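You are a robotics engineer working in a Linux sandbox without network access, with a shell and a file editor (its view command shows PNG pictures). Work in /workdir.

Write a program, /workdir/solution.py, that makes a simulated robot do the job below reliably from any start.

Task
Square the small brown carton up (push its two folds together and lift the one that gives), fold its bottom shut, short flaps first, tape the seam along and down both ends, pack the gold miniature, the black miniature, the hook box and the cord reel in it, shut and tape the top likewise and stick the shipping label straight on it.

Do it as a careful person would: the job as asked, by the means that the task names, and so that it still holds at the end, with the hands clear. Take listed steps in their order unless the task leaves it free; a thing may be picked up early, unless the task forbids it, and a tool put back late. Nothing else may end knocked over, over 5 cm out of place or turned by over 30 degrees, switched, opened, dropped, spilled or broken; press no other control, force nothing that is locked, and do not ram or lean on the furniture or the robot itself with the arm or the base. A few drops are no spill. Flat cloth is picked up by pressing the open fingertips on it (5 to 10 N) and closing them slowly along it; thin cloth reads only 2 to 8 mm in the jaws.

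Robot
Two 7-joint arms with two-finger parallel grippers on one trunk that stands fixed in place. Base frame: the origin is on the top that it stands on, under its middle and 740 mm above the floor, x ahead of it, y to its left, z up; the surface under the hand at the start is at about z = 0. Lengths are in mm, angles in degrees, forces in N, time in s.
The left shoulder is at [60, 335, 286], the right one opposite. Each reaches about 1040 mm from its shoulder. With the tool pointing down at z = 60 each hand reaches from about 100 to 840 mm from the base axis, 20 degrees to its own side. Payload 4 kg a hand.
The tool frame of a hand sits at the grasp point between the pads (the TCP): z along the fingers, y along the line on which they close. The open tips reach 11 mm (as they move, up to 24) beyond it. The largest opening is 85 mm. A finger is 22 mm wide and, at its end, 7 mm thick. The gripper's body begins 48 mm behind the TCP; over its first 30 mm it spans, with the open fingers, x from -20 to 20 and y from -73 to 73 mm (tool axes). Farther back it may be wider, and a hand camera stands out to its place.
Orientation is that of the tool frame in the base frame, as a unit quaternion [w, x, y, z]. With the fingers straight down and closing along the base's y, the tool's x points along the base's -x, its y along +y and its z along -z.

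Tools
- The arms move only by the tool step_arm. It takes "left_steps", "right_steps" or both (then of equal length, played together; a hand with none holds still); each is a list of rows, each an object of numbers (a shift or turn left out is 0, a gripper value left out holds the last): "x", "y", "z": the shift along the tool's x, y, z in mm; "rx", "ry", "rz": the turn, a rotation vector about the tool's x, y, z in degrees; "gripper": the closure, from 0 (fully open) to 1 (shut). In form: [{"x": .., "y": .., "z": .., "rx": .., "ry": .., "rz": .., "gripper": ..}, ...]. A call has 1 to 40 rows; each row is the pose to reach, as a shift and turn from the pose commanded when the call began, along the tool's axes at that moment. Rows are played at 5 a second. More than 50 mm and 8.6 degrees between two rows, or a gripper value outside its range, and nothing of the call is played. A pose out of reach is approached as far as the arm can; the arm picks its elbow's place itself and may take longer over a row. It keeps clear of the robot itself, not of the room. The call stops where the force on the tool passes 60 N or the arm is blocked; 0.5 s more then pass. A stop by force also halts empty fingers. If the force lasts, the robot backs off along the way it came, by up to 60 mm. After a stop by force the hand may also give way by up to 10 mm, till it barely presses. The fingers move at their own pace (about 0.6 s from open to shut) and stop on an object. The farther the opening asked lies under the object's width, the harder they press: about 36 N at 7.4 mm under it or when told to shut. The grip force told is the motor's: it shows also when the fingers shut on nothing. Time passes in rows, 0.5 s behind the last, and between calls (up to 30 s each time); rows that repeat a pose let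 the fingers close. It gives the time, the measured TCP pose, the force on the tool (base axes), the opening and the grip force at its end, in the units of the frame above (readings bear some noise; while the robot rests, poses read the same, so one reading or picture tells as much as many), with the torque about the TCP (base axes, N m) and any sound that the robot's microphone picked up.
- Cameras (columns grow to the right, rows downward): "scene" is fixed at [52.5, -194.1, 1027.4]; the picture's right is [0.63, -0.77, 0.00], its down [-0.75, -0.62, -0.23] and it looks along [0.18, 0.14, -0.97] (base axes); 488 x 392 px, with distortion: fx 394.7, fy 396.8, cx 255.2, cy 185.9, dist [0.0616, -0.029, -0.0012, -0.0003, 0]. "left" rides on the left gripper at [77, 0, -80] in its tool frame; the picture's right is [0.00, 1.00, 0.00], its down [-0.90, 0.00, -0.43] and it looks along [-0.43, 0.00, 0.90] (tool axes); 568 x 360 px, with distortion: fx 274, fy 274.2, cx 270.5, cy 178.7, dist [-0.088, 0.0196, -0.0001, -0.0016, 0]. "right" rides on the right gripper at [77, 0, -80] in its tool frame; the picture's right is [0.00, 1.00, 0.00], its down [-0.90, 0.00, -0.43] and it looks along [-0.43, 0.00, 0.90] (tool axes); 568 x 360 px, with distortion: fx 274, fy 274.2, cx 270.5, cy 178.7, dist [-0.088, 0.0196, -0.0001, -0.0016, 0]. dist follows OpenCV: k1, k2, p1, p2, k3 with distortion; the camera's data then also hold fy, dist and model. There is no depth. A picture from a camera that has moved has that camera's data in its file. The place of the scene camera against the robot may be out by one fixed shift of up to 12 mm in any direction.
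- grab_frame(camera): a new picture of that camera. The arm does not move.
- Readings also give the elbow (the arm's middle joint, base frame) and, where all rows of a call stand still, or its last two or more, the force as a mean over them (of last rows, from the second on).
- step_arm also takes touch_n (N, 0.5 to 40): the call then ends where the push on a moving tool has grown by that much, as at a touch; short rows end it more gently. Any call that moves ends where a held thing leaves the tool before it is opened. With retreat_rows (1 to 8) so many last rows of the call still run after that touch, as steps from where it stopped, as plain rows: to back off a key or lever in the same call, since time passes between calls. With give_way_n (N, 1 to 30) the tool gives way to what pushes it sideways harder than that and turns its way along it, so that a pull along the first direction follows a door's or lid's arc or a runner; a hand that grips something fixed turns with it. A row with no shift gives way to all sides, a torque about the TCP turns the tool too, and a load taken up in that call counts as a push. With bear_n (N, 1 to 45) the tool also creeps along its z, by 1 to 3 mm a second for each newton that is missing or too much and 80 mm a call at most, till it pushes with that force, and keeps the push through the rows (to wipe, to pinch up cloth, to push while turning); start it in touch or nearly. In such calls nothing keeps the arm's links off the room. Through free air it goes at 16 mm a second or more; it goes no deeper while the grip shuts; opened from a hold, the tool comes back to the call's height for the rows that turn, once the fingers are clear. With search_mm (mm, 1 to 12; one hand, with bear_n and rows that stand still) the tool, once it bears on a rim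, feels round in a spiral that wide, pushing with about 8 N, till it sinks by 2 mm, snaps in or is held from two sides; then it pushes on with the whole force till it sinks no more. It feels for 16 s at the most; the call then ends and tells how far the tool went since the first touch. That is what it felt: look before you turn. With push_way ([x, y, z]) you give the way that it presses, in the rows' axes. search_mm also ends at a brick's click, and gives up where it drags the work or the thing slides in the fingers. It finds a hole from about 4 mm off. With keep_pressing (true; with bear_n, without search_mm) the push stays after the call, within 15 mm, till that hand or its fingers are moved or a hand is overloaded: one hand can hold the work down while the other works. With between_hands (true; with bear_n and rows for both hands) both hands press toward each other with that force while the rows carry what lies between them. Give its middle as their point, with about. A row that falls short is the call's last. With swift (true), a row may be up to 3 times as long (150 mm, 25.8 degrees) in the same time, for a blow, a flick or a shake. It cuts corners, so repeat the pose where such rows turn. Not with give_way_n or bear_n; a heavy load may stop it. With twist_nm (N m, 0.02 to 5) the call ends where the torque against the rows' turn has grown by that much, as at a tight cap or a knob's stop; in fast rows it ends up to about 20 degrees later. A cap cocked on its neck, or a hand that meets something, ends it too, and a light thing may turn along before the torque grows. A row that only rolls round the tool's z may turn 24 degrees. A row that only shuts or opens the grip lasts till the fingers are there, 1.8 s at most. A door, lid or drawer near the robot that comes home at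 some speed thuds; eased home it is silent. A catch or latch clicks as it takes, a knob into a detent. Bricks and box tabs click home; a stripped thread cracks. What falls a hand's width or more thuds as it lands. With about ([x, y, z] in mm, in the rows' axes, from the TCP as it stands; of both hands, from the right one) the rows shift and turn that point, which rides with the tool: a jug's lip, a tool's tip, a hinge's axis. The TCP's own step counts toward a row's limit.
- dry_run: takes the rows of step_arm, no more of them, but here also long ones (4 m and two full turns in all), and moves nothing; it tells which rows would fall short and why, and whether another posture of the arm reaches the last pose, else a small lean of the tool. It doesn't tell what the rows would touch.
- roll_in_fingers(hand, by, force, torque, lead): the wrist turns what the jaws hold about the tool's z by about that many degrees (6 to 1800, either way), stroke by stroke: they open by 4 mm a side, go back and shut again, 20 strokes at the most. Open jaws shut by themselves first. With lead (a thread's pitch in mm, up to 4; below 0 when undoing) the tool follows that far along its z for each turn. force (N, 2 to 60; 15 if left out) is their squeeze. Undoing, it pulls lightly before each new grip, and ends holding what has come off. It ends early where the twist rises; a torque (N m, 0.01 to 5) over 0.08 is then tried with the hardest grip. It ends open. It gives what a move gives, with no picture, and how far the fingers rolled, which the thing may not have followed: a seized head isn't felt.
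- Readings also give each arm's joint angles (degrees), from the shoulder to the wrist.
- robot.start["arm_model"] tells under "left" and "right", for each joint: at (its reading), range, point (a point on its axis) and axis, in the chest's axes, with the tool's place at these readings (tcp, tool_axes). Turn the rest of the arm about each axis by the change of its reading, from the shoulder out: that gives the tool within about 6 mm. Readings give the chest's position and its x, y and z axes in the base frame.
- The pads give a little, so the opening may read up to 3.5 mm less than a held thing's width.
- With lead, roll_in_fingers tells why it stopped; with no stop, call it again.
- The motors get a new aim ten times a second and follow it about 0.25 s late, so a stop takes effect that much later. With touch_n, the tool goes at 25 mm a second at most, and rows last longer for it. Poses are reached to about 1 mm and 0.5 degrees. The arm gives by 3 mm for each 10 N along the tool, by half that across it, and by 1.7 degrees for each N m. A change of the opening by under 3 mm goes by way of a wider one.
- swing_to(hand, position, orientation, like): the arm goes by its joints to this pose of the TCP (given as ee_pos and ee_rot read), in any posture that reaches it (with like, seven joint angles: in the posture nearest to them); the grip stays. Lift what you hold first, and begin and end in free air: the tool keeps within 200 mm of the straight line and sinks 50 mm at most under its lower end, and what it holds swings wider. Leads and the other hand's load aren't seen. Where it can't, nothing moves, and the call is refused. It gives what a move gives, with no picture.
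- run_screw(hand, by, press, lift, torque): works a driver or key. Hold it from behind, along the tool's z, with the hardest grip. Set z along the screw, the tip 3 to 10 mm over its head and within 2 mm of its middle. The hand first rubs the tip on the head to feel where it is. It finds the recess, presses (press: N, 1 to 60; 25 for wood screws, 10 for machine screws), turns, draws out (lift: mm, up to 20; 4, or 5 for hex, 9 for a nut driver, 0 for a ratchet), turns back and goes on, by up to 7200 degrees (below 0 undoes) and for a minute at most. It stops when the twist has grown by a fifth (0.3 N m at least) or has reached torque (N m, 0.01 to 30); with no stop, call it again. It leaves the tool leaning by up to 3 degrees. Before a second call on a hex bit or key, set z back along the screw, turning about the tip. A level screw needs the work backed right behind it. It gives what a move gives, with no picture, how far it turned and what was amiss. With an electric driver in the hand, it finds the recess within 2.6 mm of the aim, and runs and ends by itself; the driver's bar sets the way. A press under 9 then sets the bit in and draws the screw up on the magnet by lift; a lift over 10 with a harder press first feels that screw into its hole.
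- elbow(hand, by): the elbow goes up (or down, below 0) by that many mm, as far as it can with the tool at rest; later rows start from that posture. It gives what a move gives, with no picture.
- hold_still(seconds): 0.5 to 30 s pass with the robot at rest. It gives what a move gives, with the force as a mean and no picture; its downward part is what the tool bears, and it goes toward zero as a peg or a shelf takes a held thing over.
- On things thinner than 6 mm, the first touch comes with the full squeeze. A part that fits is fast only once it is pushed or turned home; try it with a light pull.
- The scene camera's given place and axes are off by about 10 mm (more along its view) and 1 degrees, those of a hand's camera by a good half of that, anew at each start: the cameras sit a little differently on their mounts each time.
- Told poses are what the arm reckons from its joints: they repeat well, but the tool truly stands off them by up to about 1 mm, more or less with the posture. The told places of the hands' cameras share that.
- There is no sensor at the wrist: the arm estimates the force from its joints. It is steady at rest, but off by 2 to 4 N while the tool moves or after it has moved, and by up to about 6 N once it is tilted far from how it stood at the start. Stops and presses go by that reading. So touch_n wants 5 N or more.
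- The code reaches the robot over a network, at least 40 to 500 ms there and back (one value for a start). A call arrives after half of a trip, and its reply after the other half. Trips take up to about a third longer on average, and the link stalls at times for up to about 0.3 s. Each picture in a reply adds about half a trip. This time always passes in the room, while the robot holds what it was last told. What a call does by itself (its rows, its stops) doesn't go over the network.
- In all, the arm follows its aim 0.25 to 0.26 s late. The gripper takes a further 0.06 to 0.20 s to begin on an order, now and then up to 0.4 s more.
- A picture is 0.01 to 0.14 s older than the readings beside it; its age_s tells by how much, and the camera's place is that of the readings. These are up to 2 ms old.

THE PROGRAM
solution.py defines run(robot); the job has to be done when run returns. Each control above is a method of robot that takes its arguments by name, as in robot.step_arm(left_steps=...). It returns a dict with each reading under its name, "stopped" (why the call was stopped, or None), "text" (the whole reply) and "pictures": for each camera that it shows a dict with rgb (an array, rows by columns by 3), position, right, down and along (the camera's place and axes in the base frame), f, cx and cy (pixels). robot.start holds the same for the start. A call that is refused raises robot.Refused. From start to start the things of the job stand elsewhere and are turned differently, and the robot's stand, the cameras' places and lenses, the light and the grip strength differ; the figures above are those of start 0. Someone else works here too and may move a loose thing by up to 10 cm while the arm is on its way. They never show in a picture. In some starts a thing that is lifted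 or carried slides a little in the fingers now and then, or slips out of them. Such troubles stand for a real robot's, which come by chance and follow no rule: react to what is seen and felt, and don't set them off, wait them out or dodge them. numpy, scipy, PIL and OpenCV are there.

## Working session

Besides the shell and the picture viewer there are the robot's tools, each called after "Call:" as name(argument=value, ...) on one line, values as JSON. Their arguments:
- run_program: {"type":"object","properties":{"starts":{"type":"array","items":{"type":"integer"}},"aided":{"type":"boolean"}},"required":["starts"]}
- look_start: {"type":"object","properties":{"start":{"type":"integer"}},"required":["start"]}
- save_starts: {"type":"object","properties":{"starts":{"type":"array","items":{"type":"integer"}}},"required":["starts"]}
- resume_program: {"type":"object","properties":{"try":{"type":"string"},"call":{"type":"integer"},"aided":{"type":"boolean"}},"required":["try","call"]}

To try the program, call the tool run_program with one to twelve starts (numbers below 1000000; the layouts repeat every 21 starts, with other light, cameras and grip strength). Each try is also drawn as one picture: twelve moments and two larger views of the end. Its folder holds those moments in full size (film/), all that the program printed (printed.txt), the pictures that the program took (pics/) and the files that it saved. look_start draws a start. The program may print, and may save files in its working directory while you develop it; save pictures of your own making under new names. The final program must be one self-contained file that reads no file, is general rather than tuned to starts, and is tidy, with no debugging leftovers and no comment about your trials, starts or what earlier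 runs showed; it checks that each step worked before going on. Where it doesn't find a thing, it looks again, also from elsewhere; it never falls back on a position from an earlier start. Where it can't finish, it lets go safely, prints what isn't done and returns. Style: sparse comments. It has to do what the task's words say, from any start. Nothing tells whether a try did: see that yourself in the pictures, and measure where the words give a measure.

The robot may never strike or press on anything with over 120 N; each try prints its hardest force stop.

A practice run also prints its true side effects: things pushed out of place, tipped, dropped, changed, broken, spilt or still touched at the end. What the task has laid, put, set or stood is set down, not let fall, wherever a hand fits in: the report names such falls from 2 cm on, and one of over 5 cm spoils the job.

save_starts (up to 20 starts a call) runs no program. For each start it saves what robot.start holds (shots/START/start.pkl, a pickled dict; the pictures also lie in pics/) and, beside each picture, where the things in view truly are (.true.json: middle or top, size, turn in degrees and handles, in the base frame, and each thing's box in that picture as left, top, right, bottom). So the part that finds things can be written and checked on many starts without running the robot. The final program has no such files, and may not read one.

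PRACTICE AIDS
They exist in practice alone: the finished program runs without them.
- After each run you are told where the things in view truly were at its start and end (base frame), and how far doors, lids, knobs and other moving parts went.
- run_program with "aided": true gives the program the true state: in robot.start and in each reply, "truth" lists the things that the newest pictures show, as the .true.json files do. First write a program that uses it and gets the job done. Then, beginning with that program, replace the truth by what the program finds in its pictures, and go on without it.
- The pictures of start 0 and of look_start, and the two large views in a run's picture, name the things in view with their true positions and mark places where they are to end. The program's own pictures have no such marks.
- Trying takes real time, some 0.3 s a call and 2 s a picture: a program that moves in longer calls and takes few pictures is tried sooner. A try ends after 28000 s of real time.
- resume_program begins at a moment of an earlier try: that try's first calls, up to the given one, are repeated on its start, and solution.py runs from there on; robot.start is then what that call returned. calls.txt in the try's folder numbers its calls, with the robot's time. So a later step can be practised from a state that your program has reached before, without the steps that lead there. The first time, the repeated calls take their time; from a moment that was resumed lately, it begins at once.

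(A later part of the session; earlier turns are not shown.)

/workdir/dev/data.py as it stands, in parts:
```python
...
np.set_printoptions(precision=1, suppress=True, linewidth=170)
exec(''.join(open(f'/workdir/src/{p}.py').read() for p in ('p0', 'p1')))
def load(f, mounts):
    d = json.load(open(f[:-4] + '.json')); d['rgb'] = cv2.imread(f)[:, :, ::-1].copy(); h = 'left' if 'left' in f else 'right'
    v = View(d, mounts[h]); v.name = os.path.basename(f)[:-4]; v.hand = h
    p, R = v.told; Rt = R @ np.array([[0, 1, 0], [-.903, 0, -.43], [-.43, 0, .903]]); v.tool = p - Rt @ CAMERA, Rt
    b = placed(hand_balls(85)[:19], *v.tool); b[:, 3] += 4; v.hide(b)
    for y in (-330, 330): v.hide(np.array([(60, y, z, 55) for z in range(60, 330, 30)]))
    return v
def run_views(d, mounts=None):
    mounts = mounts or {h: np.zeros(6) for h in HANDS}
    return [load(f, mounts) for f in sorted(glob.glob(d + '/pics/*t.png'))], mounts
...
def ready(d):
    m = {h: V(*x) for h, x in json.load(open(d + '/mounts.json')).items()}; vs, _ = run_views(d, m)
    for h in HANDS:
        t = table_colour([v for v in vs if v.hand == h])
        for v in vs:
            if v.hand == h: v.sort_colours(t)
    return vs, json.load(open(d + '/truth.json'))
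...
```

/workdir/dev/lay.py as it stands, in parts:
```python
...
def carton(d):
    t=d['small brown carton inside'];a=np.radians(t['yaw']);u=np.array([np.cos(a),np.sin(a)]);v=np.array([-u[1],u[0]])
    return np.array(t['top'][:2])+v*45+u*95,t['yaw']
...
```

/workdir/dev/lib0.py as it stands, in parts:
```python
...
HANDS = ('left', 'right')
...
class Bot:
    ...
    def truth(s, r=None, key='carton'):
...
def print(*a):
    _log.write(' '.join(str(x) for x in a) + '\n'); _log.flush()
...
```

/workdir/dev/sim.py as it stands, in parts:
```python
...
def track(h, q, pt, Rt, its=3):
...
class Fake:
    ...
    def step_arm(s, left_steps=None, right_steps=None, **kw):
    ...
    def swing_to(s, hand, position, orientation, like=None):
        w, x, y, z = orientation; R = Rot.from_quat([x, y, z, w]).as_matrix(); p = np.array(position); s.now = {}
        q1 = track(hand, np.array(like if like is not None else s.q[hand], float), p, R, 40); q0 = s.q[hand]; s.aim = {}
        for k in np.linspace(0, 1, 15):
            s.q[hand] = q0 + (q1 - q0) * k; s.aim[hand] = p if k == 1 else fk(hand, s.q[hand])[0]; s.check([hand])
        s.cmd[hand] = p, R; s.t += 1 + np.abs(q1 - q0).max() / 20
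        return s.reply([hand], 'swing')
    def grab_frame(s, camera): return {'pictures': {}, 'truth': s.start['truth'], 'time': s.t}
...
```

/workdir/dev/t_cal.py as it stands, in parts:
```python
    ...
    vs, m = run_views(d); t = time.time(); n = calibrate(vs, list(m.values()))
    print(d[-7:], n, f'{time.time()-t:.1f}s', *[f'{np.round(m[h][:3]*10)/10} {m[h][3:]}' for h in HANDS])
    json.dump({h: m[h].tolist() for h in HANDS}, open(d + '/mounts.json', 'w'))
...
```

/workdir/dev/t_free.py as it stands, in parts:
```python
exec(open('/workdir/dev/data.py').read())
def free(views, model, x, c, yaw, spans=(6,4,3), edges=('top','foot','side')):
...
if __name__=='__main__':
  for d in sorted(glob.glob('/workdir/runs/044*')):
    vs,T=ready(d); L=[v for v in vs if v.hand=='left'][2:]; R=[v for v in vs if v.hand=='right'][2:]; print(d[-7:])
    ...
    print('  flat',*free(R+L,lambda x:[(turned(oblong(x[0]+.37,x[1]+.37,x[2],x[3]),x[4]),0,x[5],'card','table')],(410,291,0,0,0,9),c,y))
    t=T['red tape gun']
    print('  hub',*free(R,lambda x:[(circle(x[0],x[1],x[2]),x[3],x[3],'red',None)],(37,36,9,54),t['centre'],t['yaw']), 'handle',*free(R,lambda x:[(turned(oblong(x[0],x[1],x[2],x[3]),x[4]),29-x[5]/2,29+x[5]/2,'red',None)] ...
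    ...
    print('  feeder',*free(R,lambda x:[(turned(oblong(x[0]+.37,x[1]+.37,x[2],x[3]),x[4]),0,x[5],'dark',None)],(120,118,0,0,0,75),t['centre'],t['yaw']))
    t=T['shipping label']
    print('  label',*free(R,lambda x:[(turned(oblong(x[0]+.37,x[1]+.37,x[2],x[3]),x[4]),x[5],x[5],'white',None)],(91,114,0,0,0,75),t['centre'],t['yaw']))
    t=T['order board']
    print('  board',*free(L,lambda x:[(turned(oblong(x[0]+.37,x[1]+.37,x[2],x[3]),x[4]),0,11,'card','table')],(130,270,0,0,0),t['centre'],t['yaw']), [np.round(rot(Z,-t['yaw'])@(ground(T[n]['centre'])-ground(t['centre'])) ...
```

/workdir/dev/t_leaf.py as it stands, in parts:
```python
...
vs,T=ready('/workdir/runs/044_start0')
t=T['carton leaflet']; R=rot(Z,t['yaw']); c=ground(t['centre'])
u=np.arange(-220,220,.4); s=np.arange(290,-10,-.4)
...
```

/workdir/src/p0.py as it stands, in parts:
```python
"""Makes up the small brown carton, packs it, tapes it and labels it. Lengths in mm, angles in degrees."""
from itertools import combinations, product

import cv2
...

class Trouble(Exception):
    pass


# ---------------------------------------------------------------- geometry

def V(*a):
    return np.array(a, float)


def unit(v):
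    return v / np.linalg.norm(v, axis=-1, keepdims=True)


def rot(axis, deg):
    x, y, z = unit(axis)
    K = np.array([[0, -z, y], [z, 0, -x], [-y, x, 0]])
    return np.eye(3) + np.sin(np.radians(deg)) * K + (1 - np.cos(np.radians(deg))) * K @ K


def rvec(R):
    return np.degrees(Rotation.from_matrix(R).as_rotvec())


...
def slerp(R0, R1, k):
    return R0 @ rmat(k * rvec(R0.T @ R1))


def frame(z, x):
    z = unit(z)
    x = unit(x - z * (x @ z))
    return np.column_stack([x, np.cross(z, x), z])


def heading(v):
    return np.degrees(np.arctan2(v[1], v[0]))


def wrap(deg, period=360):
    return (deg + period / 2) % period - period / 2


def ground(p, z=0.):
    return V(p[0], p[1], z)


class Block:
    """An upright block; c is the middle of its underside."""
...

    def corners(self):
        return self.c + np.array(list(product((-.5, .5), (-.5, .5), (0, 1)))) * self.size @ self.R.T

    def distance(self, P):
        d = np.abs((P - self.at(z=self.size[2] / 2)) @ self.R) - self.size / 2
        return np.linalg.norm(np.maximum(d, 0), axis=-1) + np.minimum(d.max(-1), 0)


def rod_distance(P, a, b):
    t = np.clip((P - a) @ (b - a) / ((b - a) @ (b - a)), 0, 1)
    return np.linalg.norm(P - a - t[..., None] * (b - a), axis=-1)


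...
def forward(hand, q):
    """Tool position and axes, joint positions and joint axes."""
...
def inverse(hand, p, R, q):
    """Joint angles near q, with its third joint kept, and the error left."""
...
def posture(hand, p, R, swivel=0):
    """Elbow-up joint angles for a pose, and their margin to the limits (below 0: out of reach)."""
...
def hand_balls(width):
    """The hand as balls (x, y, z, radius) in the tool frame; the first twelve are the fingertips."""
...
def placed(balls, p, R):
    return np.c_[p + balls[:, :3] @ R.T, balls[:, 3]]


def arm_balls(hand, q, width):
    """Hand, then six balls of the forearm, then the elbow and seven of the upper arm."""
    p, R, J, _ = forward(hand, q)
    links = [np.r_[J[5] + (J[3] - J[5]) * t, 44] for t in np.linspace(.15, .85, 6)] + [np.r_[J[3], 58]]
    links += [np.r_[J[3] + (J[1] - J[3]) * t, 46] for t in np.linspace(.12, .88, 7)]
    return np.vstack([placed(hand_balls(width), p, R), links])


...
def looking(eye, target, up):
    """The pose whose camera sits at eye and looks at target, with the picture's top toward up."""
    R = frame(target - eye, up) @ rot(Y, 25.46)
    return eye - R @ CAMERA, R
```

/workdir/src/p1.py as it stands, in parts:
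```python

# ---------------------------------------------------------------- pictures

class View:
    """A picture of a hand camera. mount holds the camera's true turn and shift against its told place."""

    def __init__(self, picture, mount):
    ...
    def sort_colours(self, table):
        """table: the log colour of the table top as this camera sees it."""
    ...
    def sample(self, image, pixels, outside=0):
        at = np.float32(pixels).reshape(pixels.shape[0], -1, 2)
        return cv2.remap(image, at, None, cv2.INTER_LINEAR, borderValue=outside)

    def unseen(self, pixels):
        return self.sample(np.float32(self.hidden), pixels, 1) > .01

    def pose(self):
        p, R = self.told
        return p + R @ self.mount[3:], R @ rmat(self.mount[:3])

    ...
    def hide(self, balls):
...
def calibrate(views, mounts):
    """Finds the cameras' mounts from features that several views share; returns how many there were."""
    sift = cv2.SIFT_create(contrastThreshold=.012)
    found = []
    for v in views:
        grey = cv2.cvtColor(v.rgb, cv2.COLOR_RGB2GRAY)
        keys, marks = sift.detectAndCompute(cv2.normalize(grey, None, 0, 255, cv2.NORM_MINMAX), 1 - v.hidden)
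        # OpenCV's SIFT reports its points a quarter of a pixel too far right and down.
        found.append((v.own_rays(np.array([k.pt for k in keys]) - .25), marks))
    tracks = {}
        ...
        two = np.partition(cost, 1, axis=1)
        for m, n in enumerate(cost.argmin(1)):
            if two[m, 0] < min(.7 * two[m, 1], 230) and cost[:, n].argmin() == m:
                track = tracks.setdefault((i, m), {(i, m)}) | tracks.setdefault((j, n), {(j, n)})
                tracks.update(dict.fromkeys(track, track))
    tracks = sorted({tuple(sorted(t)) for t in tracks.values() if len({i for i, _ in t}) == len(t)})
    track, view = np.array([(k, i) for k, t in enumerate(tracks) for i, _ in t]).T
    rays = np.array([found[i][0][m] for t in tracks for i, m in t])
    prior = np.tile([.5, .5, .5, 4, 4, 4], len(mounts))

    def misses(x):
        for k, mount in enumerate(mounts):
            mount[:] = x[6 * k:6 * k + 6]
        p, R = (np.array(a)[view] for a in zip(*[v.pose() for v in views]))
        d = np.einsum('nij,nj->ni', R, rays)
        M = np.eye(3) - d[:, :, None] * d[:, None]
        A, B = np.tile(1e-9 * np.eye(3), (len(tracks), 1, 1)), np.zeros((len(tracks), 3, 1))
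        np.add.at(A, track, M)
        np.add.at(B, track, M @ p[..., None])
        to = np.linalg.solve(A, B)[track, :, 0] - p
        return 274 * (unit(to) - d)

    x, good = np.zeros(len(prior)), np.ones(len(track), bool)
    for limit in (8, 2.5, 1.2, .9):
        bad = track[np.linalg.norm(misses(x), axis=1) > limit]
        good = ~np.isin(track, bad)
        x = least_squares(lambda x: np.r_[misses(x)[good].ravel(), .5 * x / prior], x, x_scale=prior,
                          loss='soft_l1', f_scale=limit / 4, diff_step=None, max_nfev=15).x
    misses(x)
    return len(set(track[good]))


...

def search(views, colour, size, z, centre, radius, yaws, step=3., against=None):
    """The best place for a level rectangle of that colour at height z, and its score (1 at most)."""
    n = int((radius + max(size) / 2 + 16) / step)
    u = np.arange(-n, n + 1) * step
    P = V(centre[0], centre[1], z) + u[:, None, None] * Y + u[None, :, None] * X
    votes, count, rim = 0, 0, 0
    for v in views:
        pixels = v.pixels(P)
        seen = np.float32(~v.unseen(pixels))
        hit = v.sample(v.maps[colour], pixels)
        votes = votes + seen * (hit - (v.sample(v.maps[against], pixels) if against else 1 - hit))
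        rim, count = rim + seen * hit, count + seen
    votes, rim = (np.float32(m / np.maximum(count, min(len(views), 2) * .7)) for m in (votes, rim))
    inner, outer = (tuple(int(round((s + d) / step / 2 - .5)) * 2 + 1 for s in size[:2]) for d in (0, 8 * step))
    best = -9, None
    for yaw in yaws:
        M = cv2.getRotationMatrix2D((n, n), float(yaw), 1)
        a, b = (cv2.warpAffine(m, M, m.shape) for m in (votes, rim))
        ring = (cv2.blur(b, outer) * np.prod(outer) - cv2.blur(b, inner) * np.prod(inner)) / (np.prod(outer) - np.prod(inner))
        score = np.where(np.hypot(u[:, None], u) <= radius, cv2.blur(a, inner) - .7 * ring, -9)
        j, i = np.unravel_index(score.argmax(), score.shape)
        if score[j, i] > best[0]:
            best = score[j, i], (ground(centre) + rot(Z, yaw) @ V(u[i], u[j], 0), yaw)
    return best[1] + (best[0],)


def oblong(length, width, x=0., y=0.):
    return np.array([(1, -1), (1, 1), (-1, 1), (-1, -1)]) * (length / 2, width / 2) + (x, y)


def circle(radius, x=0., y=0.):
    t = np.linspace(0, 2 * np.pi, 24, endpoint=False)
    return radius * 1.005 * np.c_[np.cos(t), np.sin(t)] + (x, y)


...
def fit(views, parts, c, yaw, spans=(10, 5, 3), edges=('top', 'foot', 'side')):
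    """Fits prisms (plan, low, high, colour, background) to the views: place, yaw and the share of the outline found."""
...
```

```bash
cd /workdir && python3 - <<'E'
s=open('src/p0.py').read()
s=s.replace('''from itertools import combinations, product
''','''from heapq import heappop, heappush
from itertools import combinations, product
''')
s=s.replace('''class Trouble(Exception):
    pass
''','''class Trouble(Exception):
    pass


class Slipped(Trouble):
    pass
''')
s=s.replace('''    def corners(self):
''','''    def part(self, x, y, size, z=0.):
        return Block(self.at(x, y, z), self.yaw, size)

    def put(self, pose):
        """A pose given in the block's frame, in the base frame."""
        return (self.at(*pose[0]), self.R @ pose[1]) + tuple(pose[2:])

    def corners(self):
''')
s=s.replace('''

def rod_distance(''','''
    def gap(self, other):
        axes = np.hstack([self.R, other.R])
        a, b = self.corners() @ axes, other.corners() @ axes
        return np.maximum(a.min(0) - b.max(0), b.min(0) - a.max(0)).max()

    def off(self, other, period=360):
        """How far the corners are from those of the same block elsewhere."""
        turn = np.radians(abs(wrap(self.yaw - other.yaw, period)))
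        return np.linalg.norm(self.c - other.c) + turn * self.size[:2].max() / 2


def rod_distance(''')
open('src/p0.py','w').write(s)

s=open('src/p1.py').read()
s=s.replace('''returns how many there were."""''','''returns where the features are."""''')
s=s.replace('''    def misses(x):
        for k, mount in enumerate(mounts):''','''    points = np.zeros((len(tracks), 3))

    def misses(x):
        for k, mount in enumerate(mounts):''')
s=s.replace('''        to = np.linalg.solve(A, B)[track, :, 0] - p
        return 274 * (unit(to) - d)
''','''        points[:] = np.linalg.solve(A, B)[:, :, 0]
        return 274 * (unit(points[track] - p) - d)
''')
s=s.replace('''    prior = np.tile([.5, .5, .5, 4, 4, 4], len(mounts))

''','''    prior = np.tile([.5, .5, .5, 4, 4, 4], len(mounts))
''')
s=s.replace("    return len(set(track[good]))","    return points[np.unique(track[good])]")
s=s.replace(", diff_step=None","")
a=s.index('def search('); b=s.index('def oblong(')
s=s[:a]+'''def search(views, colour, size, z, centre, radius, yaws, against=None):
    """Places for a level rectangle of that colour at height z, the best first: middle, yaw and score (1 at most)."""
    step = 6. if max(size) > 200 else 3.
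    n = int((radius + max(size) / 2 + 16) / step)
    u = np.arange(-n, n + 1) * step
    P = V(centre[0], centre[1], z) + u[:, None, None] * Y + u[None, :, None] * X
    on_bench = (P[..., 0] > BENCH[0]) & (P[..., 1] < BENCH[1])
    votes, count, rim = 0, 0, 0
    for v in views:
        pixels = v.pixels(P)
        seen = np.float32(~v.unseen(pixels) & on_bench)
        hit = v.sample(v.maps[colour], pixels)
        votes = votes + seen * (hit - (v.sample(v.maps[against], pixels) if against else 1 - hit))
        rim, count = rim + seen * hit, count + seen
    votes, rim = (np.float32(m / np.maximum(count, min(len(views), 2) * .7)) for m in (votes, rim))
    inner, outer = (tuple(int(round((s + d) / step / 2 - .5)) * 2 + 1 for s in size[:2]) for d in (0, 8 * step))
    scores = []
    for yaw in yaws:
        M = cv2.getRotationMatrix2D((n, n), float(yaw), 1)
        a, b = (cv2.warpAffine(m, M, m.shape) for m in (votes, rim))
        ring = (cv2.blur(b, outer) * np.prod(outer) - cv2.blur(b, inner) * np.prod(inner)) / (np.prod(outer) - np.prod(inner))
        scores.append(cv2.warpAffine(np.float32(cv2.blur(a, inner) - .7 * ring), M, a.shape, flags=cv2.WARP_INVERSE_MAP))
    best, turn = np.where(np.hypot(u[:, None], u) <= radius, np.max(scores, 0), -9), np.argmax(scores, 0)
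    places = []
    while len(places) < 4 and best.max() > -.5:
        at = np.unravel_index(best.argmax(), best.shape)
        places.append((ground(P[at]), yaws[turn[at]], best[at]))
        best[np.linalg.norm(P - P[at], axis=2) < .45 * max(size[:2])] = -9
    return places


'''+s[b:]
s=s.replace('''# ---------------------------------------------------------------- pictures
''','''# ---------------------------------------------------------------- pictures

BENCH = -55, 395  # the near edge (x) and the left edge (y) of the bench

''')
open('src/p1.py','w').write(s)
E
cat > src/p2.py <<'E'


# ---------------------------------------------------------------- the things

FLAT, TUBE = (293, 406, 12), (197, 228, 291)
WALLS, FLAP = 105, 94
LABEL, LABEL_Z = (114, 91, 1), 75
BOARD = (130, 270, 11)
HUB, ROLLER = V(36, 9, 24), V(141.5, -50.5, 0)
GUN_Z = 29
ITEMS = {'gold miniature': ('yellow', (105, 24, 80)), 'black miniature': ('dark', (105, 24, 80)),
         'hook box': ('yellow', (70, 45, 26)), 'cord reel': ('blue', (52, 52, 37))}


def best_fit(views, parts, places, least, edges=('top', 'foot', 'side')):
    fits = [fit(views, parts, c, yaw, edges=edges) + (score,) for c, yaw, score in places]
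    fits = [f for f in fits if f[2] >= least]
    return max(fits, key=lambda f: f[2] + f[3]) if fits else None


def find_flat(views, near, radius):
    places = search(views, 'card', FLAT, 9, near, radius, range(-88, 90, 4), 'table')[:2]
    found = best_fit(views, [(oblong(*FLAT[:2]), 0, FLAT[2], 'card', 'table')], places, .35)
    return found and Block(found[0], wrap(found[1], 180), FLAT)


def find_label(views, near, radius):
    places = search(views, 'white', LABEL, LABEL_Z, near, radius, range(-90, 90, 5), 'table')
    found = best_fit(views, [(oblong(*LABEL[:2]), LABEL_Z, LABEL_Z, 'white', None)], places, .7)
    return found and Block(ground(found[0], LABEL_Z), wrap(found[1], 180), LABEL)


def find_gun(views, near, radius):
    top = GUN_Z + HUB[2]
    places = []
    for hub, _, score in search(views, 'red', (58, 58), top, near, radius + 40, [0, 45])[:2]:
        for handle, _, more in search(views, 'red', (120, 20), GUN_Z + 14, hub, 150, range(0, 180, 4)):
            if abs(np.linalg.norm(hub - handle) - 128) < 25:
                yaw = heading(hub - handle) - 11.7
                places.append((hub - rot(Z, yaw) @ ground(HUB), yaw, score + more))
    parts = [(circle(37, *HUB[:2]), top, top, 'red', None), (oblong(124, 20.5, -90, -17), GUN_Z - 14, GUN_Z + 14, 'red', None)]
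    found = best_fit(views, parts, places, .55)
    return found and Block(found[0], wrap(found[1]), (307, 125, 58))


def find_board(views, near, radius):
    places = search(views, 'card', BOARD, BOARD[2], near, radius, range(0, 180, 4), 'table')[:2]
    found = best_fit(views, [(oblong(*BOARD[:2]), 0, BOARD[2], 'card', 'table')], places, .35)
    return found and Block(found[0], found[1], BOARD)


def find_leaflet(points):
    """The tent-shaped leaflet as a stack of blocks, from the features on its sloping front."""
    P = points[(points[:, 0] > 400) & (points[:, 2] > 12) & (points[:, 2] < 265)]
    if len(P) < 25:
        return None

    def misses(x):
        return P[:, 0] - .364 * P[:, 2] - x[0] - x[1] * P[:, 1]

    x = least_squares(misses, [np.median(misses([0, 0])), 0], loss='cauchy', f_scale=4).x
    ends = np.percentile(P[np.abs(misses(x)) < 12, 1], [0, 100])
    front = Block((x[0] + x[1] * ends.mean(), ends.mean(), 0), -np.degrees(np.arctan(x[1])), (0, 0, 0))
    length = max(440, 860 - np.ptp(ends))
    return [front.part(96, 0, (192 - 48 * k, length, 67), 66 * k) for k in range(4)]


def find_item(views, name, near, radius, others, lies):
    """lies: pairs of a size, as the thing may lie, and the height of what it may lie on."""
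    colour, results = ITEMS[name][0], []
    for size, z in lies:
        upright_reel = name == 'cord reel' and size[2] < 40
        places = search(views, colour, (46, 46) if upright_reel else size, z + size[2], near, radius,
                        [0, 45] if upright_reel else range(0, 180, 6))
        places = [p for p in places if all(b.distance(ground(p[0], z + size[2] / 2)) > 8 for b in others)]
        part = (circle(26), z + 37, z + 37) if upright_reel else (oblong(*size[:2]), z, z + size[2])
        found = best_fit(views, [part + (colour, None)], places, .3)
        if found:
            results.append((found[2] + found[3], Block(ground(found[0], z), found[1], size)))
    return max(results, key=lambda r: r[0])[1] if results else None


def find_box(views, guess, height, edges=('foot', 'side'), least=.45):
    """The standing carton near where it should be, from the outline of its lowest height mm."""
    parts = [(oblong(*TUBE[:2]), 0, height, 'card', 'table')]
    fits = [fit(views, parts, guess.at(x, y), guess.yaw, (14, 7, 3), edges)
            for x, y in ((0, 0), (-20, -20), (-20, 20), (20, -20), (20, 20))]
    c, yaw, share = max(fits, key=lambda f: f[2])
    return Block(c, yaw, guess.size) if share >= least else None
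E
cat > dev/t_find.py <<'E'
exec(open('/workdir/dev/data.py').read())
for d in sorted(glob.glob('/workdir/runs/044*')):
    vs,T=ready(d); L=[v for v in vs if v.hand=='left'][2:]; R=[v for v in vs if v.hand=='right'][2:]; out=[d[-7:]]
    def rep(n,b,tc,ty,per=180):
        if b is None: out.append(n+' NONE'); return
        e=rot(Z,-ty)@(b.c-ground(tc)); out.append(f'{n} {e[0]:.1f},{e[1]:.1f},{wrap(b.yaw-ty,per):.1f} q{QQ[-1]}')
    QQ=[]; bf=globals().setdefault('bf0',best_fit)
    def best_fit(*a,**k):
        r=bf(*a,**k); QQ.append(r and f'{r[2]:.2f}/{r[3]:.2f}'); return r
    t=time.time(); c,y=carton(T)
    rep('flat',find_flat(R+L,V(140,-180),170),c,y+90)
    rep('label',find_label(R,V(330,-330),150),T['shipping label']['centre'],T['shipping label']['yaw']+90)
    rep('gun',find_gun(R,V(160,-500),150),T['red tape gun']['centre'],T['red tape gun']['yaw'],360)
    rep('board',find_board(L,V(270,200),200),T['order board']['centre'],T['order board']['yaw'])
    got=[]
    for n in ('cord reel','gold miniature','hook box','black miniature'):
        b=find_item(L,n,V(260,200),270,got,[(ITEMS[n][1],11)]); got+=[b] if b else []
        rep(n[:4],b,T[n]['centre'],T[n]['yaw'])
    P=calibrate(*(lambda a:(a[0],list(a[1].values())))(run_views(d))); lf=find_leaflet(P); QQ.append(lf[0].size[1]//1); rep('leaf',lf[0],T['carton leaflet']['centre'],T['carton leaflet']['yaw']+90)
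    print(*out,f'{time.time()-t:.1f}s',sep=' | ')
E
sed -i "s/for p in ('p0', 'p1')/for p in ('p0', 'p1', 'p2')/" dev/data.py; cd dev; python3 t_find.py
```

```text
_start0 | flat -0.7,-0.6,-0.2 q0.68/0.81 | label 0.3,-0.4,-0.4 q0.98/0.78 | gun -0.3,-0.4,0.4 q0.92/1.44 | board 0.3,1.5,0.1 q0.73/0.66 | cord 0.4,-0.1,-89.0 q0.94/0.78 | gold 0.8,1.4,0.4 q0.60/0.81 | hook 0.6,0.8,-0.0 q0.90/0.88 | blac 0.8,1.1,-0.1 q0.39/0.71 | leaf 22.4,109.1,-2.4 q440.0 | 3.0s
start10 | flat -1.8,-0.9,-0.9 q0.69/0.81 | label 0.2,-0.8,-0.4 q0.99/0.81 | gun 1.0,0.3,0.6 q0.94/1.50 | board -1.0,-1.2,-0.2 q0.76/0.69 | cord -0.3,-1.3,77.0 q0.99/0.78 | gold -0.8,0.0,1.2 q0.65/0.72 | hook -1.2,-1.3,-0.5 q0.99/0.78 | blac -0.5,-0.4,-0.1 q0.36/0.57 | leaf 25.9,85.2,-0.5 q440.0 | 3.6s
start14 | flat 0.5,-1.0,0.0 q0.65/0.85 | label 1.2,0.1,0.4 q0.97/0.81 | gun 1.4,0.3,0.2 q0.96/1.41 | board 0.7,-1.2,0.4 q0.75/0.68 | cord 1.1,-0.5,-85.0 q0.94/0.79 | gold -0.2,-0.2,0.9 q0.80/0.72 | hook 1.8,-1.6,0.0 q0.88/0.58 | blac 0.4,-0.6,0.6 q0.48/0.57 | leaf 19.6,28.9,-2.6 q497.0 | 3.0s
_start3 | flat -2.7,-3.2,-0.3 q0.62/0.83 | label -1.3,-1.4,-0.5 q0.79/0.80 | gun -3.0,-1.3,-0.3 q0.75/1.48 | board 0.5,0.5,0.1 q0.72/0.68 | cord -0.1,0.5,-0.0 q0.97/0.78 | gold 1.0,1.2,0.6 q0.85/0.59 | hook -0.3,0.2,0.7 q0.77/0.30 | blac 0.4,0.9,-0.1 q0.68/0.73 | leaf 75.1,160.2,-16.6 q440.0 | 3.1s
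_start5 | flat -1.4,-0.2,-0.6 q0.70/0.82 | label 0.1,0.4,0.0 q0.91/0.80 | gun -1.3,0.7,0.1 q0.90/1.47 | board 1.0,0.3,-0.5 q0.70/0.66 | cord 0.9,-0.0,-30.0 q0.96/0.79 | gold 1.0,1.1,-0.9 q0.83/0.65 | hook 1.0,-0.3,-0.1 q0.86/0.48 | blac 1.5,1.0,-0.5 q0.70/0.66 | leaf 29.4,12.2,0.3 q486.0 | 3.1s
_start7 | flat -0.4,-1.7,0.4 q0.72/0.84 | label 0.4,-0.3,0.0 q0.97/0.81 | gun 0.2,0.0,0.5 q0.91/1.55 | board 0.9,-0.7,-0.4 q0.77/0.72 | cord 1.2,-0.3,75.0 q0.96/0.77 | gold 0.4,-0.8,-0.5 q0.85/0.67 | hook 0.7,-0.9,-0.7 q0.96/0.76 | blac 0.9,-0.7,-0.1 q0.52/0.43 | leaf 24.9,16.3,-0.1 q485.0 | 3.0s
```

```bash
cd /workdir/dev && cat > t_leaf.py <<'E'
exec(open('/workdir/dev/data.py').read())
for d in sorted(glob.glob('/workdir/runs/044*')):
    T=json.load(open(d+'/truth.json')); t=T['carton leaflet']
    P=calibrate(*(lambda a:(a[0],list(a[1].values())))(run_views(d)))
    P=P[(P[:,0]>400)&(P[:,2]>12)&(P[:,2]<265)]; Q=(P-ground(t['centre']))@rot(Z,t['yaw']+90)
    k=np.abs(Q[:,1])<215
    r=least_squares(lambda x:Q[k,0]-x[0]-x[1]*Q[k,2],[-96,.36],loss='cauchy',f_scale=3)
    print(len(P),k.sum(),np.round(r.x[0]),round(r.x[1],3),(np.abs(r.fun)<5).sum(),np.percentile(Q[k][np.abs(r.fun)<5],[0,50,100],axis=0).T.ravel(), Q[~k][:4].ravel())
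E
python3 t_leaf.py
```

```text
247 167 -98.0 0.566 116 [ -91.5  -39.    19.1 -176.8    4.2  198.9   12.2  107.4  208.6] [  5.2 218.3 113.  113.5 264.3 113.3  61.  276.1  42.7 -49.6 284.9  71.1]
389 294 -98.0 0.574 155 [ -88.4  -29.8   28.1 -125.2   46.7  198.3   16.2  118.7  219.4] [ 61.7 338.   37.6  50.9 342.7  37.8  57.9 343.7  38.4  57.8 344.   38.2]
230 196 -100.0 0.587 124 [ -90.3  -29.1   35.  -169.   -26.1  214.7   15.8  119.5  227. ] [ 66.7 244.1  28.2  71.6 248.4  37.   52.6 253.6  43.7  39.6 266.5  38.4]
326 241 -103.0 0.576 159 [ -97.4  -30.9   32.9 -123.5   43.1  205.5   12.6  126.1  234.7] [ 97.2 306.8  38.3  94.4 316.1  41.3  89.6 318.2  47.9 103.8 323.6  48.1]
253 205 -100.0 0.576 145 [ -86.6  -17.2   42.5 -185.1    3.4  198.3   23.   142.6  246.6] [-75.9 252.5 111.3  53.2 304.5 109.5  85.3 316.   41.5  97.5 324.1  42.6]
317 243 -98.0 0.574 195 [ -91.5  -24.1   31.5 -168.5   -7.3  202.9   13.   128.   227.5] [ 79.5 317.4  41.6 183.9 313.8  21.8  77.2 322.7  39.4 168.6 324.1  29.2]
```

```bash
cd /workdir && python3 - <<'E'
s=open('src/p2.py').read()
a=s.index('def find_leaflet('); b=s.index('def find_item(')
s=s[:a]+'''def find_leaflet(points):
    """The leaflet, which leans back by 30 degrees, as a stack of blocks, from the features on its front."""
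    P = points[(points[:, 0] > 400) & (points[:, 2] > 12) & (points[:, 2] < 265)]
    foot = P[:, 0] - .577 * P[:, 2]
    tries = [(np.abs(foot - x - k * P[:, 1]) < 6, x, k) for x in range(380, 600, 4) for k in np.arange(-.4, .4, .02)]
    on, x, k = max(tries, key=lambda t: t[0].sum())
    if on.sum() < 25:
        return None
    k, x = np.polyfit(P[on, 1], foot[on], 1)
    ends = np.percentile(P[on, 1], [1, 99])
    front = Block((x + k * ends.mean(), ends.mean(), 0), -np.degrees(np.arctan(k)), (0, 0, 0))
    length = max(440, 820 - np.ptp(ends))
    return [front.part(96 + 13 * n, 0, (192 - 26 * n, length, 45), 45 * n) for n in range(6)]


'''+s[b:]
open('src/p2.py','w').write(s)
E
cat > src/p3.py <<'E'


# ---------------------------------------------------------------- moving and looking

MAST = np.array([(0, 0, z, 52) for z in (10, 45)] + [(x, 0, 101, 26) for x in (50, 25, 0, -25, -50)]
                + [(-.2 * z, 0, 110 + z, 20) for z in range(0, 700, 25)])
BRACKET = Block((14, 0, 92), 0, (120, 48, 19))
COLUMNS = {h: np.array([(60, 330 * SIDE[h], z, 48) for z in range(65, 300, 28)]) for h in HANDS}
ROOM = [BRACKET, Block((300, -800, 0), 0, (2000, 200, 2000)), Block((850, 0, 0), 0, (200, 2000, 2000)),
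        Block((750, 500, 600), 0, (320, 800, 600))]
NOTHING = np.zeros((0, 4))


def other(hand):
    return HANDS[hand == 'left']


def ball_gap(A, B):
    return (np.linalg.norm(A[:, None, :3] - B[:, :3], axis=2) - A[:, 3:] - B[:, 3]).min()


def block_gap(balls, block):
    return (block.distance(balls[:, :3]) - balls[:, 3]).min()


class Rig:
    """The robot, what it was last told, what it carries and what stands round it."""

    def __init__(self, robot):
        self.robot, self.last = robot, robot.start
        self.aim = {h: self.pose(h) for h in HANDS}
        self.load = {h: NOTHING for h in HANDS}
        self.mounts = {h: np.zeros(6) for h in HANDS}
        self.table, self.things = {}, {}
        self.random = np.random.default_rng(0)

    def pose(self, hand):
        w, x, y, z = self.last[hand + '_ee_rot']
        return V(*self.last[hand + '_ee_pos']), Rotation.from_quat([x, y, z, w]).as_matrix()

    def joints(self, hand):
        return V(*self.last[hand + '_joint angles'])

    def width(self, hand):
        return self.last[hand + '_grip_width']

    def give(self, hand, point=(0, 0, 0)):
        """How far a point of the tool is pushed from where it was told to be."""
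        (p, R), (p0, R0) = self.pose(hand), self.aim[hand]
        return p - p0 + (R - R0) @ point

    def balls(self, hand, q=None):
        q = self.joints(hand) if q is None else q
        return np.vstack([placed(self.load[hand], *forward(hand, q)[:2]), arm_balls(hand, q, self.width(hand))])

    def gaps(self, hand, q, rest):
        """Clearances of the arm at q, each less its safety margin; rest: the balls of the other arm."""
        A = self.balls(hand, q)
        blocks = ROOM + [b for thing in self.things.values() for b in thing]
        return np.array([ball_gap(A, rest) - 50, ball_gap(A[:-14], np.vstack([A[-7:], COLUMNS[hand]])) - 35,
                         ball_gap(A, np.vstack([MAST, COLUMNS[other(hand)]])) - 35, (A[:, 2] - A[:, 3]).min() - 30]
                        + [block_gap(A, b) - 25 for b in blocks])

    def clearance(self, hand, q):
        return self.gaps(hand, q, self.balls(other(hand))).min()

    def move(self, left=None, right=None, v=40, w=7.5, hold=0, within=None, **options):
        """Goes straight through poses (place, axes[, opening]), by v mm and w degrees a row at most.

        Returns False if a touch that was asked for ended the move."""
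        ways = {h: way if isinstance(way, list) else [way] for h, way in zip(HANDS, (left, right)) if way is not None}
        if within:
            ways = {h: [within.put(pose) for pose in way] for h, way in ways.items()}
        rows = [{h: self.aim[h] for h in ways}]
        for k in range(max(map(len, ways.values()))):
            begin, end = rows[-1], {h: way[min(k, len(way) - 1)] for h, way in ways.items()}
            n = int(max(max(np.linalg.norm(end[h][0] - begin[h][0]) / v,
                            np.linalg.norm(rvec(begin[h][1].T @ end[h][1])) / w) for h in ways) - 1e-6) + 1
            rows += [{h: (begin[h][0] + (end[h][0] - begin[h][0]) * i / n, slerp(begin[h][1], end[h][1], i / n)) + end[h][2:]
                      for h in ways} for i in range(1, n + 1)]
        rows = rows[1:] + rows[-1:] * hold
        while rows:
            steps = {h + '_steps': [self.row(h, row[h]) for row in rows[:40]] for h in ways}
            try:
                self.last = self.robot.step_arm(**steps, **options)
            except self.robot.Refused as refusal:
                raise Trouble(f'a move was refused: {refusal}')
            stopped = self.last['stopped']
            self.aim.update({h: self.pose(h) if stopped else rows[:40][-1][h][:2] for h in ways})
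            if not stopped:
                rows = rows[40:]
            elif self.let_go(stopped):
                rest = rows[max(int(stopped.split()[2]) - 1, 0):]
                return self.move(**{h: [row[h] for row in rest] for h in ways}, v=48, w=8.4, **options)
            elif 'touch_n' in options:
                return False
            else:
                raise Trouble(f'the arm was stopped {stopped}')
            for h in ways:
                if np.linalg.norm(self.give(h)) > 25:
                    self.aim[h] = self.pose(h)
                    raise Trouble(f'the {h} hand fell short')
        return True

    def both(self, pairs, **options):
        return self.move(*map(list, zip(*pairs)), **options)

    def go(self, hand, way, **options):
        return self.move(**{hand: way}, **options)

    def grip(self, hand, width):
        self.go(hand, self.aim[hand] + (width,), hold=2)
        return self.width(hand)

    def row(self, hand, pose):
        p, R = self.aim[hand]
        row = dict(zip(('x', 'y', 'z', 'rx', 'ry', 'rz'), np.r_[R.T @ (pose[0] - p), rvec(R.T @ pose[1])].tolist()))
        if len(pose) > 2:
            row['gripper'] = float(np.clip(1 - pose[2] / 85, 0, 1))
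        return row

    def let_go(self, stopped):
        """Whether a stop only tells that the fingers came off something that they weren't carrying."""
        if 'held thing left' not in stopped:
            return False
        for hand in HANDS:
            if len(self.load[hand]) and other(hand) + ' hand' not in stopped:
                raise Slipped(f'the load slipped out of the {hand} hand')
        return True

    def swing(self, hand, q, pose=None):
        p, R = pose[:2] if pose else forward(hand, q)[:2]
        x, y, z, w = Rotation.from_matrix(R).as_quat().tolist()
        self.last = self.robot.swing_to(hand=hand, position=p.tolist(), orientation=[w, x, y, z], like=q.tolist())
        stopped = self.last['stopped']
        self.aim[hand] = self.pose(hand) if stopped else (p, R)
        if stopped and not self.let_go(stopped):
            raise Trouble(f'the arm was stopped {stopped}')
        if stopped:
            self.swing(hand, q, pose)

    def route(self, hand, goal, detour):
        """Joint angles to go through, clear of all that is known."""
        start, rest = self.joints(hand), self.balls(other(hand))
        need = np.minimum(0, np.minimum(self.gaps(hand, start, rest), self.gaps(hand, goal, rest)) - 3)

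        def free(q):
            return (LOW < q).all() and (q < HIGH).all() and (self.gaps(hand, q, rest) >= need).all()

        def joined(a, b):
            ks = np.linspace(0, 1, int(np.abs(b - a).max() / 3) + 2)[1:-1]
            return all(free(a + (b - a) * k) for k in self.random.permutation(ks))

        def cost(a, b):
            return np.linalg.norm((a - b) * (1, 1, .8, 1, .5, .5, .3))

        if not detour and joined(start, goal):
            return [goal]
        nodes = [start, goal]
        for q, by in product((start, goal), (70 * Z, 150 * Z, 250 * Z, V(90, 0, 90))):
            p, R = forward(hand, q)[:2]
            nodes.append(inverse(hand, p + by, R, q)[0])
        for spread in np.linspace(5, 35, 110):
            a, b = self.random.choice(10, 2, replace=False)
            nodes.append(nodes[a] + (nodes[b] - nodes[a]) * self.random.random() + self.random.normal(0, spread, 7))
        nodes = nodes[:2] + [q for q in nodes[2:] if free(q)]
        heap, done = [(0, 0, [0])], set()
        while heap:
            _, length, path = heappop(heap)
            if path[-1] in done or path == [0, 1] or path[1:] and not joined(nodes[path[-2]], nodes[path[-1]]):
                continue
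            if path[-1] == 1:
                return [nodes[k] for k in path[1:]]
            done.add(path[-1])
            for k in set(range(len(nodes))) - done:
                further = length + cost(nodes[path[-1]], nodes[k]) + 10
                heappush(heap, (further + cost(nodes[k], goal), further, path + [k]))

    def travel(self, hand, pose, swivel=0):
        """Goes to a pose through free air, ending in the arm's usual posture."""
        goal, margin = posture(hand, *pose[:2], swivel)
        if margin < 0:
            raise Trouble(f'a place is out of reach of the {hand} hand')
        for attempt in range(5):
            try:
                for q in self.route(hand, goal, attempt > 1) or ():
                    start = self.joints(hand)
                    n = int(np.abs(q - start)[:6].max() / (20 if attempt else 50)) + 1
                    for k in range(1, n + 1):
                        self.swing(hand, start + (q - start) * k / n, pose if q is goal and k == n else None)
                    if q is goal:
                        return
            except self.robot.Refused:
                pass
        raise Trouble(f'the {hand} arm found no way')

    def view(self, hand, picture):
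        view = View(picture, self.mounts[hand])
        fingers = placed(hand_balls(self.width(hand))[:19], *self.pose(hand))
        view.hide(np.vstack([fingers + (0, 0, 0, 4), self.balls(other(hand)) + (0, 0, 0, 8), MAST + (0, 0, 0, 4)]
                            + [c + (0, 0, 0, 7) for c in COLUMNS.values()]))
        if hand in self.table:
            view.sort_colours(self.table[hand])
        return view

    def look(self, hand):
        return self.view(hand, self.robot.grab_frame(camera=hand)['pictures'][hand])

    def look_from(self, hand, eyes, target, ups=(X, Y, -Y, -X)):
        """A view of target from the first of the eyes that the camera can get to, or None."""
        for eye in eyes:
            options = []
            for up in ups:
                if np.linalg.norm(np.cross(unit(target - eye), unit(up))) > .4:
                    pose = looking(eye, target, up)
                    q, margin = posture(hand, *pose)
                    if margin > 6 and self.clearance(hand, q) > -5:
                        options.append((np.linalg.norm((q - self.joints(hand)) * (1, 1, 1, 1, 1, 1, .5)), pose))
            if options:
                self.travel(hand, min(options, key=lambda o: o[0])[1])
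                return self.look(hand)
E
```

```text
(no output)
```

```bash
cd /workdir && sed 's/  */ /g; s/\[ /[/g; s/ \]/]/g' runs/023_start8/log.txt | sed 's/ q \[[^]]*\]//' | cut -c1-170 | head -30; sed -n '/^def fold/,/^def fetch/p' runs/023_start8/solution.py | head -24; sed 's/  */ /g; s/\[ /[/g; s/ \]/]/g' runs/038_start8/log.txt | grep -E '^ T|==' | cut -c1-150;  sed 's/  */ /g; s/\[ /[/g; s/ \]/]/g' runs/019_start8/log.txt | sed 's/ q \[[^]]*\]//' | cut -c1-130 | sed -n '5,32p'
```

```text
== shorts
 112.4 swing l p [239.6 58. 361.1] d [0. 0. 0.] F [0.2 -2. 2.3] w 42.9 
 117.8 swing r p [239.9 -257.6 360.9] d [0. 0. 0.] F [0.3 -0.7 0.] w 42.9 
 119.3 move l p [239.9 47.4 281.1] d [-0.1 -0.6 0.1] F [-0.5 -2.3 2.8] w 0.0 
 119.3 move r p [239.5 -248.2 280.5] d [-0.5 -0.2 -0.5] F [-0.2 -0.6 1.6] w 0.0 
 124.5 move l p [241. -41.3 219.] d [1. -1.9 3.1] F [-1. 1.2 6.3] w 0.0 
 124.5 move r p [239.7 -160.7 217.8] d [-0.3 -0.1 1.9] F [-0.3 -1. 4.] w 0.0 
 T bW=92 body [337.0, -108.0, 146.0] yaw 87.0 tilt 90 in [240.0, -103.0, 191.0] 87.0 lB=94 lW=88 rB=92 rW=88
 126.8 move l p [240.1 -14. 345.6] d [0.1 0.4 0.4] F [-1.5 -0.8 2.3] w 0.0 
 126.8 move r p [239. -202.2 252.2] d [-1. 0. -0.4] F [-0.3 -1. 1.] w 0.0 
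 T bW=92 body [337.0, -108.0, 147.0] yaw 87.0 tilt 90 in [240.0, -103.0, 191.0] 87.0 lB=48 lW=88 rB=47 rW=88
 130.0 swing l p [223.9 -75.6 338.9] d [0. 0. 0.] F [2.4 1.2 1.5] w 0.0 
 132.2 move l p [223.9 -74.1 278.3] d [-0. 0.9 -0.4] F [0.6 -0.6 0.9] w 85.1 
 132.2 move r p [256.1 -188.5 225.5] d [1.1 -1.6 6.3] F [0. -2.3 22.6] w 0.0 
 T bW=94 body [344.0, -86.0, 146.0] yaw 91.0 tilt 90 fB=-4 in [247.0, -88.0, 191.0] 91.0 lB=65 lW=86 rB=47 rW=86
 135.2 move l p [223.8 -99.2 203.6] d [-0.1 0.8 2.9] F [2. 1.5 7.6] w 85.5 
 T bW=92 body [345.0, -86.0, 146.0] yaw 89.0 tilt 90 in [248.0, -85.0, 191.0] 89.0 lB=93 lW=88 rB=92 rW=88
 136.7 move r p [285.1 -257.1 369.4] d [0.1 -0.2 0.2] F [-1. -1.9 0.9] w 0.0 
 T bW=92 body [345.0, -86.0, 146.0] yaw 89.0 tilt 90 in [248.0, -85.0, 191.0] 89.0 lB=93 lW=88 rB=92 rW=88
== longs
 139.6 swing r p [385.3 -177.7 347.5] d [0. 0. 0.] F [-1.8 0.6 0.2] w 0.0 
 141.0 move r p [375.7 -177.5 276.5] d [0.3 0.5 -0.6] F [-1.3 -0.6 -0.4] w 0.0 
 143.2 move r p [338.4 -177.9 274.5] d [1.7 0.1 0.8] F [3.6 -0.1 2.6] w 0.0 
 T bT=6 bW=91 body [334.0, -86.0, 147.0] yaw 88.0 tilt 90 fB=14 in [237.0, -83.0, 191.0] 88.0 lB=93 lW=89 rB=92 rW=89
 145.4 move r p [312.4 -177.5 260.] d [1.3 0.5 1.7] F [2.3 1.1 5.] w 0.0 
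 T bT=6 bW=91 body [334.0, -86.0, 146.0] yaw 88.0 tilt 90 fB=40 in [237.0, -83.0, 191.0] 88.0 lB=93 lW=89 rB=92 rW=89
 148.5 move r p [294.4 -177. 225.9] d [0.3 1. 2.2] F [0.4 2.6 6.8] w 0.0 
 T bT=5 bW=91 body [335.0, -86.0, 146.0] yaw 88.0 tilt 90 fB=87 in [238.0, -83.0, 191.0] 88.0 lB=93 lW=89 rB=92 rW=89
 149.6 move l p [223.2 -99.6 203.1] d [-0.7 0.4 2.4] F [0.5 -0.2 6.4] w 85.8 
 149.6 move r p [294.4 -177. 223.8] d [0.3 1. 4.1] F [-1.2 1.4 10.9] w 0.0 
def fold(b, c, H):
    tag(b, 'shorts')
    S = lambda s, a, **k: onflap(c + s * 110 * Y + (H - 4) * Z, s * Y, a, lean(s * Y, 28), **k)
    b.swing('left', *up(S(1, 0, gap=25), 80)[:2]); b.swing('right', *up(S(-1, 0, gap=25), 80)[:2])
    b.move(left=S(1, 0, gap=15), right=S(-1, 0, gap=15), v=20)
    A = np.arange(0, 96, 5)
    b.move(left=[S(1, a) for a in A], right=[S(-1, a) for a in A], v=8, hold=2); rep(b)
    A = np.arange(90, 30, -10)
    b.move(left=[S(1, a) for a in A] + [up(S(1, 40), 80)], right=[S(-1, a) for a in A] + [S(-1, 35, r=42)]); rep(b)
    RS = lean(-X, 10, X); P = c - 25 * X + H * Z
    T = lambda y, z: touching(P + y * Y + z * Z, RS, Z, 85)
    b.swing('left', *T(25, 130)[:2])
    b.move(right=[onflap(c - 110 * Y + (H - 4) * Z + 15 * X, -Y, a, lean(-Y, np.interp(a, [40, 80], [28, 42])), r=42) for a in np.arange(40, 91, 10)], left=T(25, 70), hold=1); rep(b)
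    b.move(left=[T(25, 35), T(0, 12), T(0, -8)], v=10, hold=2); rep(b)
    p, R = b.cmd['right']
    b.move(right=[(p + V(0, -40, 50), R), (p + V(30, -70, 150), R)]); rep(b)
    tag(b, 'longs'); yh = -80
    RL = frame(-V(-0.4, 0.4, 0.82), Z); RR = lean(X, 38)
    F = lambda a, **k: onflap(c + 95 * X - 78 * Y + H * Z, X, a, RR, r=58, **k)
    N = lambda a, **k: onflap(c - 95 * X + yh * Y + H * Z, -X, a, RL, **k)
    b.swing('right', *up(F(0, gap=25), 70)[:2])
    b.move(right=F(0, gap=15), v=20)
    for a0, a1 in ((0, 20), (20, 45), (45, 90)):
        b.move(right=[F(a) for a in np.arange(a0, a1 + 1, 5)], v=8, hold=2)
== shorts
 T bB=90 bT=-5 bW=91 body [146.0, -102.0, 52.0] yaw 90.0 tilt 90 lB=90 lT=88 lW=89 rB=90 rT=87 rW=89
 T bB=90 bT=-5 bW=91 body [146.0, -102.0, 52.0] yaw 90.0 tilt 90 fB=90 lB=90 lT=89 lW=89 rB=90 rT=44
 T bB=90 bT=-5 bW=91 body [146.0, -102.0, 52.0] yaw 90.0 tilt 90 fB=90 lB=90 lT=89 lW=89 rT=44 rW=89
 T bT=-5 bW=91 body [146.0, -102.0, 52.0] yaw 90.0 tilt 90 fB=90 lB=90 lT=94 lW=89 rB=90 rT=94 rW=89
 T bB=90 bW=91 body [146.0, -102.0, 52.0] yaw 90.0 tilt 90 fB=90 lB=90 lT=94 rB=90 rT=95 rW=89
== longs
 T bB=90 bT=16 bW=91 body [144.0, -101.0, 52.0] yaw 89.0 tilt 90 fB=90 lB=90 lT=94 rB=90 rT=95 rW=89
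 T bB=90 bT=40 bW=91 body [144.0, -101.0, 52.0] yaw 89.0 tilt 90 fB=90 lB=90 lT=94 rB=90 rT=95 rW=89
 T bB=90 bT=83 bW=91 body [145.0, -101.0, 52.0] yaw 89.0 tilt 90 fB=90 lT=94 lW=89 rB=90 rT=95 rW=89
 T bB=90 bT=88 bW=91 body [145.0, -101.0, 52.0] yaw 89.0 tilt 90 fB=90 lT=94 lW=89 rB=90 rT=95 rW=89
 T bB=90 bT=88 bW=91 body [145.0, -101.0, 52.0] yaw 89.0 tilt 90 fB=90 lB=90 lT=90 lW=89 rB=90 rT=90
 T bB=90 bT=88 bW=91 body [147.0, -100.0, 53.0] yaw 89.0 tilt 90 fB=90 fT=16 lB=90 lT=90 lW=89 rB=90 rT=90
 T bB=90 bT=88 bW=91 body [147.0, -100.0, 52.0] yaw 89.0 tilt 90 fB=90 fT=40 lB=90 lT=90 lW=89 rB=90 rT=90
 T bB=90 bT=88 bW=91 body [147.0, -100.0, 52.0] yaw 89.0 tilt 90 fB=90 fT=84 lB=90 lT=90 lW=89 rB=90 rT=90
 T bB=90 bT=90 bW=91 body [147.0, -100.0, 52.0] yaw 89.0 tilt 90 fB=90 fT=89 lB=90 lT=90 lW=89 rB=90 rT=90
 T bB=90 bT=89 bW=91 body [147.0, -100.0, 52.0] yaw 89.0 tilt 90 fB=90 fT=89 lB=90 lT=90 lW=89 rB=90 rT=90
 T bB=90 bT=89 bW=91 body [147.0, -100.0, 52.0] yaw 89.0 tilt 90 fB=90 fT=89 lB=90 lT=90 lW=89 rB=90 rT=90
 21.7 move r p [173.7 -391.8 156.2] d [0. 0. -0.1] F [-1.1 0.4 -0.8] w 0.0 
 23.4 move l p [162.8 64.5 28.2] d [-1.1 0.5 -1.1] F [-0.5 0.2 1.5] w 0.0 
 23.4 move r p [172.5 -392.6 25.1] d [-1. -0.6 -0.7] F [-1.9 0.5 0.4] w 0.0 
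 25.2 move l p [162.6 51. 28.5] d [-1.3 2.5 -0.8] F [0.5 4.5 2.1] w 0.0 
 25.2 move r p [173.1 -380.8 25.3] d [-0.4 -2.3 -0.5] F [-0.8 -5.6 0.5] w 0.0 
 29.2 move l p [336. 7.8 28.] d [-0. 1.2 -1.3] F [0.1 3.3 3.1] w 0.0 
 29.2 move r p [150.3 -379.2 25.3] d [-0.4 -1. -0.5] F [-2. -2.1 0.2] w 0.0 
 30.3 move l p [344.2 23.2 108.5] d [-0.2 0.1 -0.8] F [0.2 -1.2 2.] w 0.0 
 30.3 move r p [149.2 -381.9 25.3] d [0.1 -0.5 -0.5] F [-0.9 0. 0.] w 0.0 
 T bW=178 in [190.0, -51.0, 99.0] -117.0 lW=2
== square
 33.0 move l p [296.7 18.7 37.] d [-0.9 1.7 -1.6] F [-2.5 -1.9 2.8] w 45.5 
 35.0 move l p [296.8 17.5 28.4] d [0. 0. 0.] F [-2.6 0.1 2.9] w 45.5 in row 7 (left hand): the force on the tool changed by as mu
 35.8 move l p [298.2 17.2 28.9] d [0.6 0.2 -0.5] F [-2.6 -1.8 1.] w 45.5 
 39.2 move l p [287.3 -3.8 29.6] d [0. 0. 0.] F [0.7 2.6 1.2] w 45.9 in row 14 (left hand): the force on the tool changed by as mu
 41.0 move l p [288. -2.8 28.9] d [4.9 9.2 -0.7] F [5.9 17.2 5.4] w 49.2 
 41.0 move r p [151.8 -379.4 25.4] d [-1.5 -6.2 -0.4] F [-9.3 -17.7 0.6] w 0.0 
 49.8 move l p [288.6 -3. 246.6] d [1.3 0.8 3.3] F [-0.3 1.3 7.6] w 45.5 
 49.8 move r p [223.4 -228.1 25.5] d [-1.9 -2.2 -2.4] F [-5.7 -6.3 -0.4] w 0.0 
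 50.7 move l p [288.6 -3.1 246.3] d [1.3 0.7 3.] F [-0.2 0.9 6.9] w 45.9 
 50.7 move r p [223.5 -228. 25.5] d [-1.8 -2.1 -2.4] F [-5.1 -6.3 -0.4] w 0.0 
 T bW=96 in [185.0, -59.0, 127.0] -117.0 lW=84
 52.8 move r p [202.5 -268.9 276.] d [-0.1 1.6 -1.9] F [-1. -1.3 0.8] w 0.0 
== overbend
 56.8 move l p [211.8 -153.2 205.2] d [0.6 -0.1 0.6] F [1.6 0.1 6.4] w 45.9 
 T bW=51 in [157.0, -116.0, 32.0] 63.0 lW=129
 60.1 move l p [270.3 -37.4 247.8] d [0.3 0.4 1.2] F [-1.3 -0.6 4.6] w 45.9 
 T bW=85 in [177.0, -71.0, 104.0] 63.0 lW=95
```

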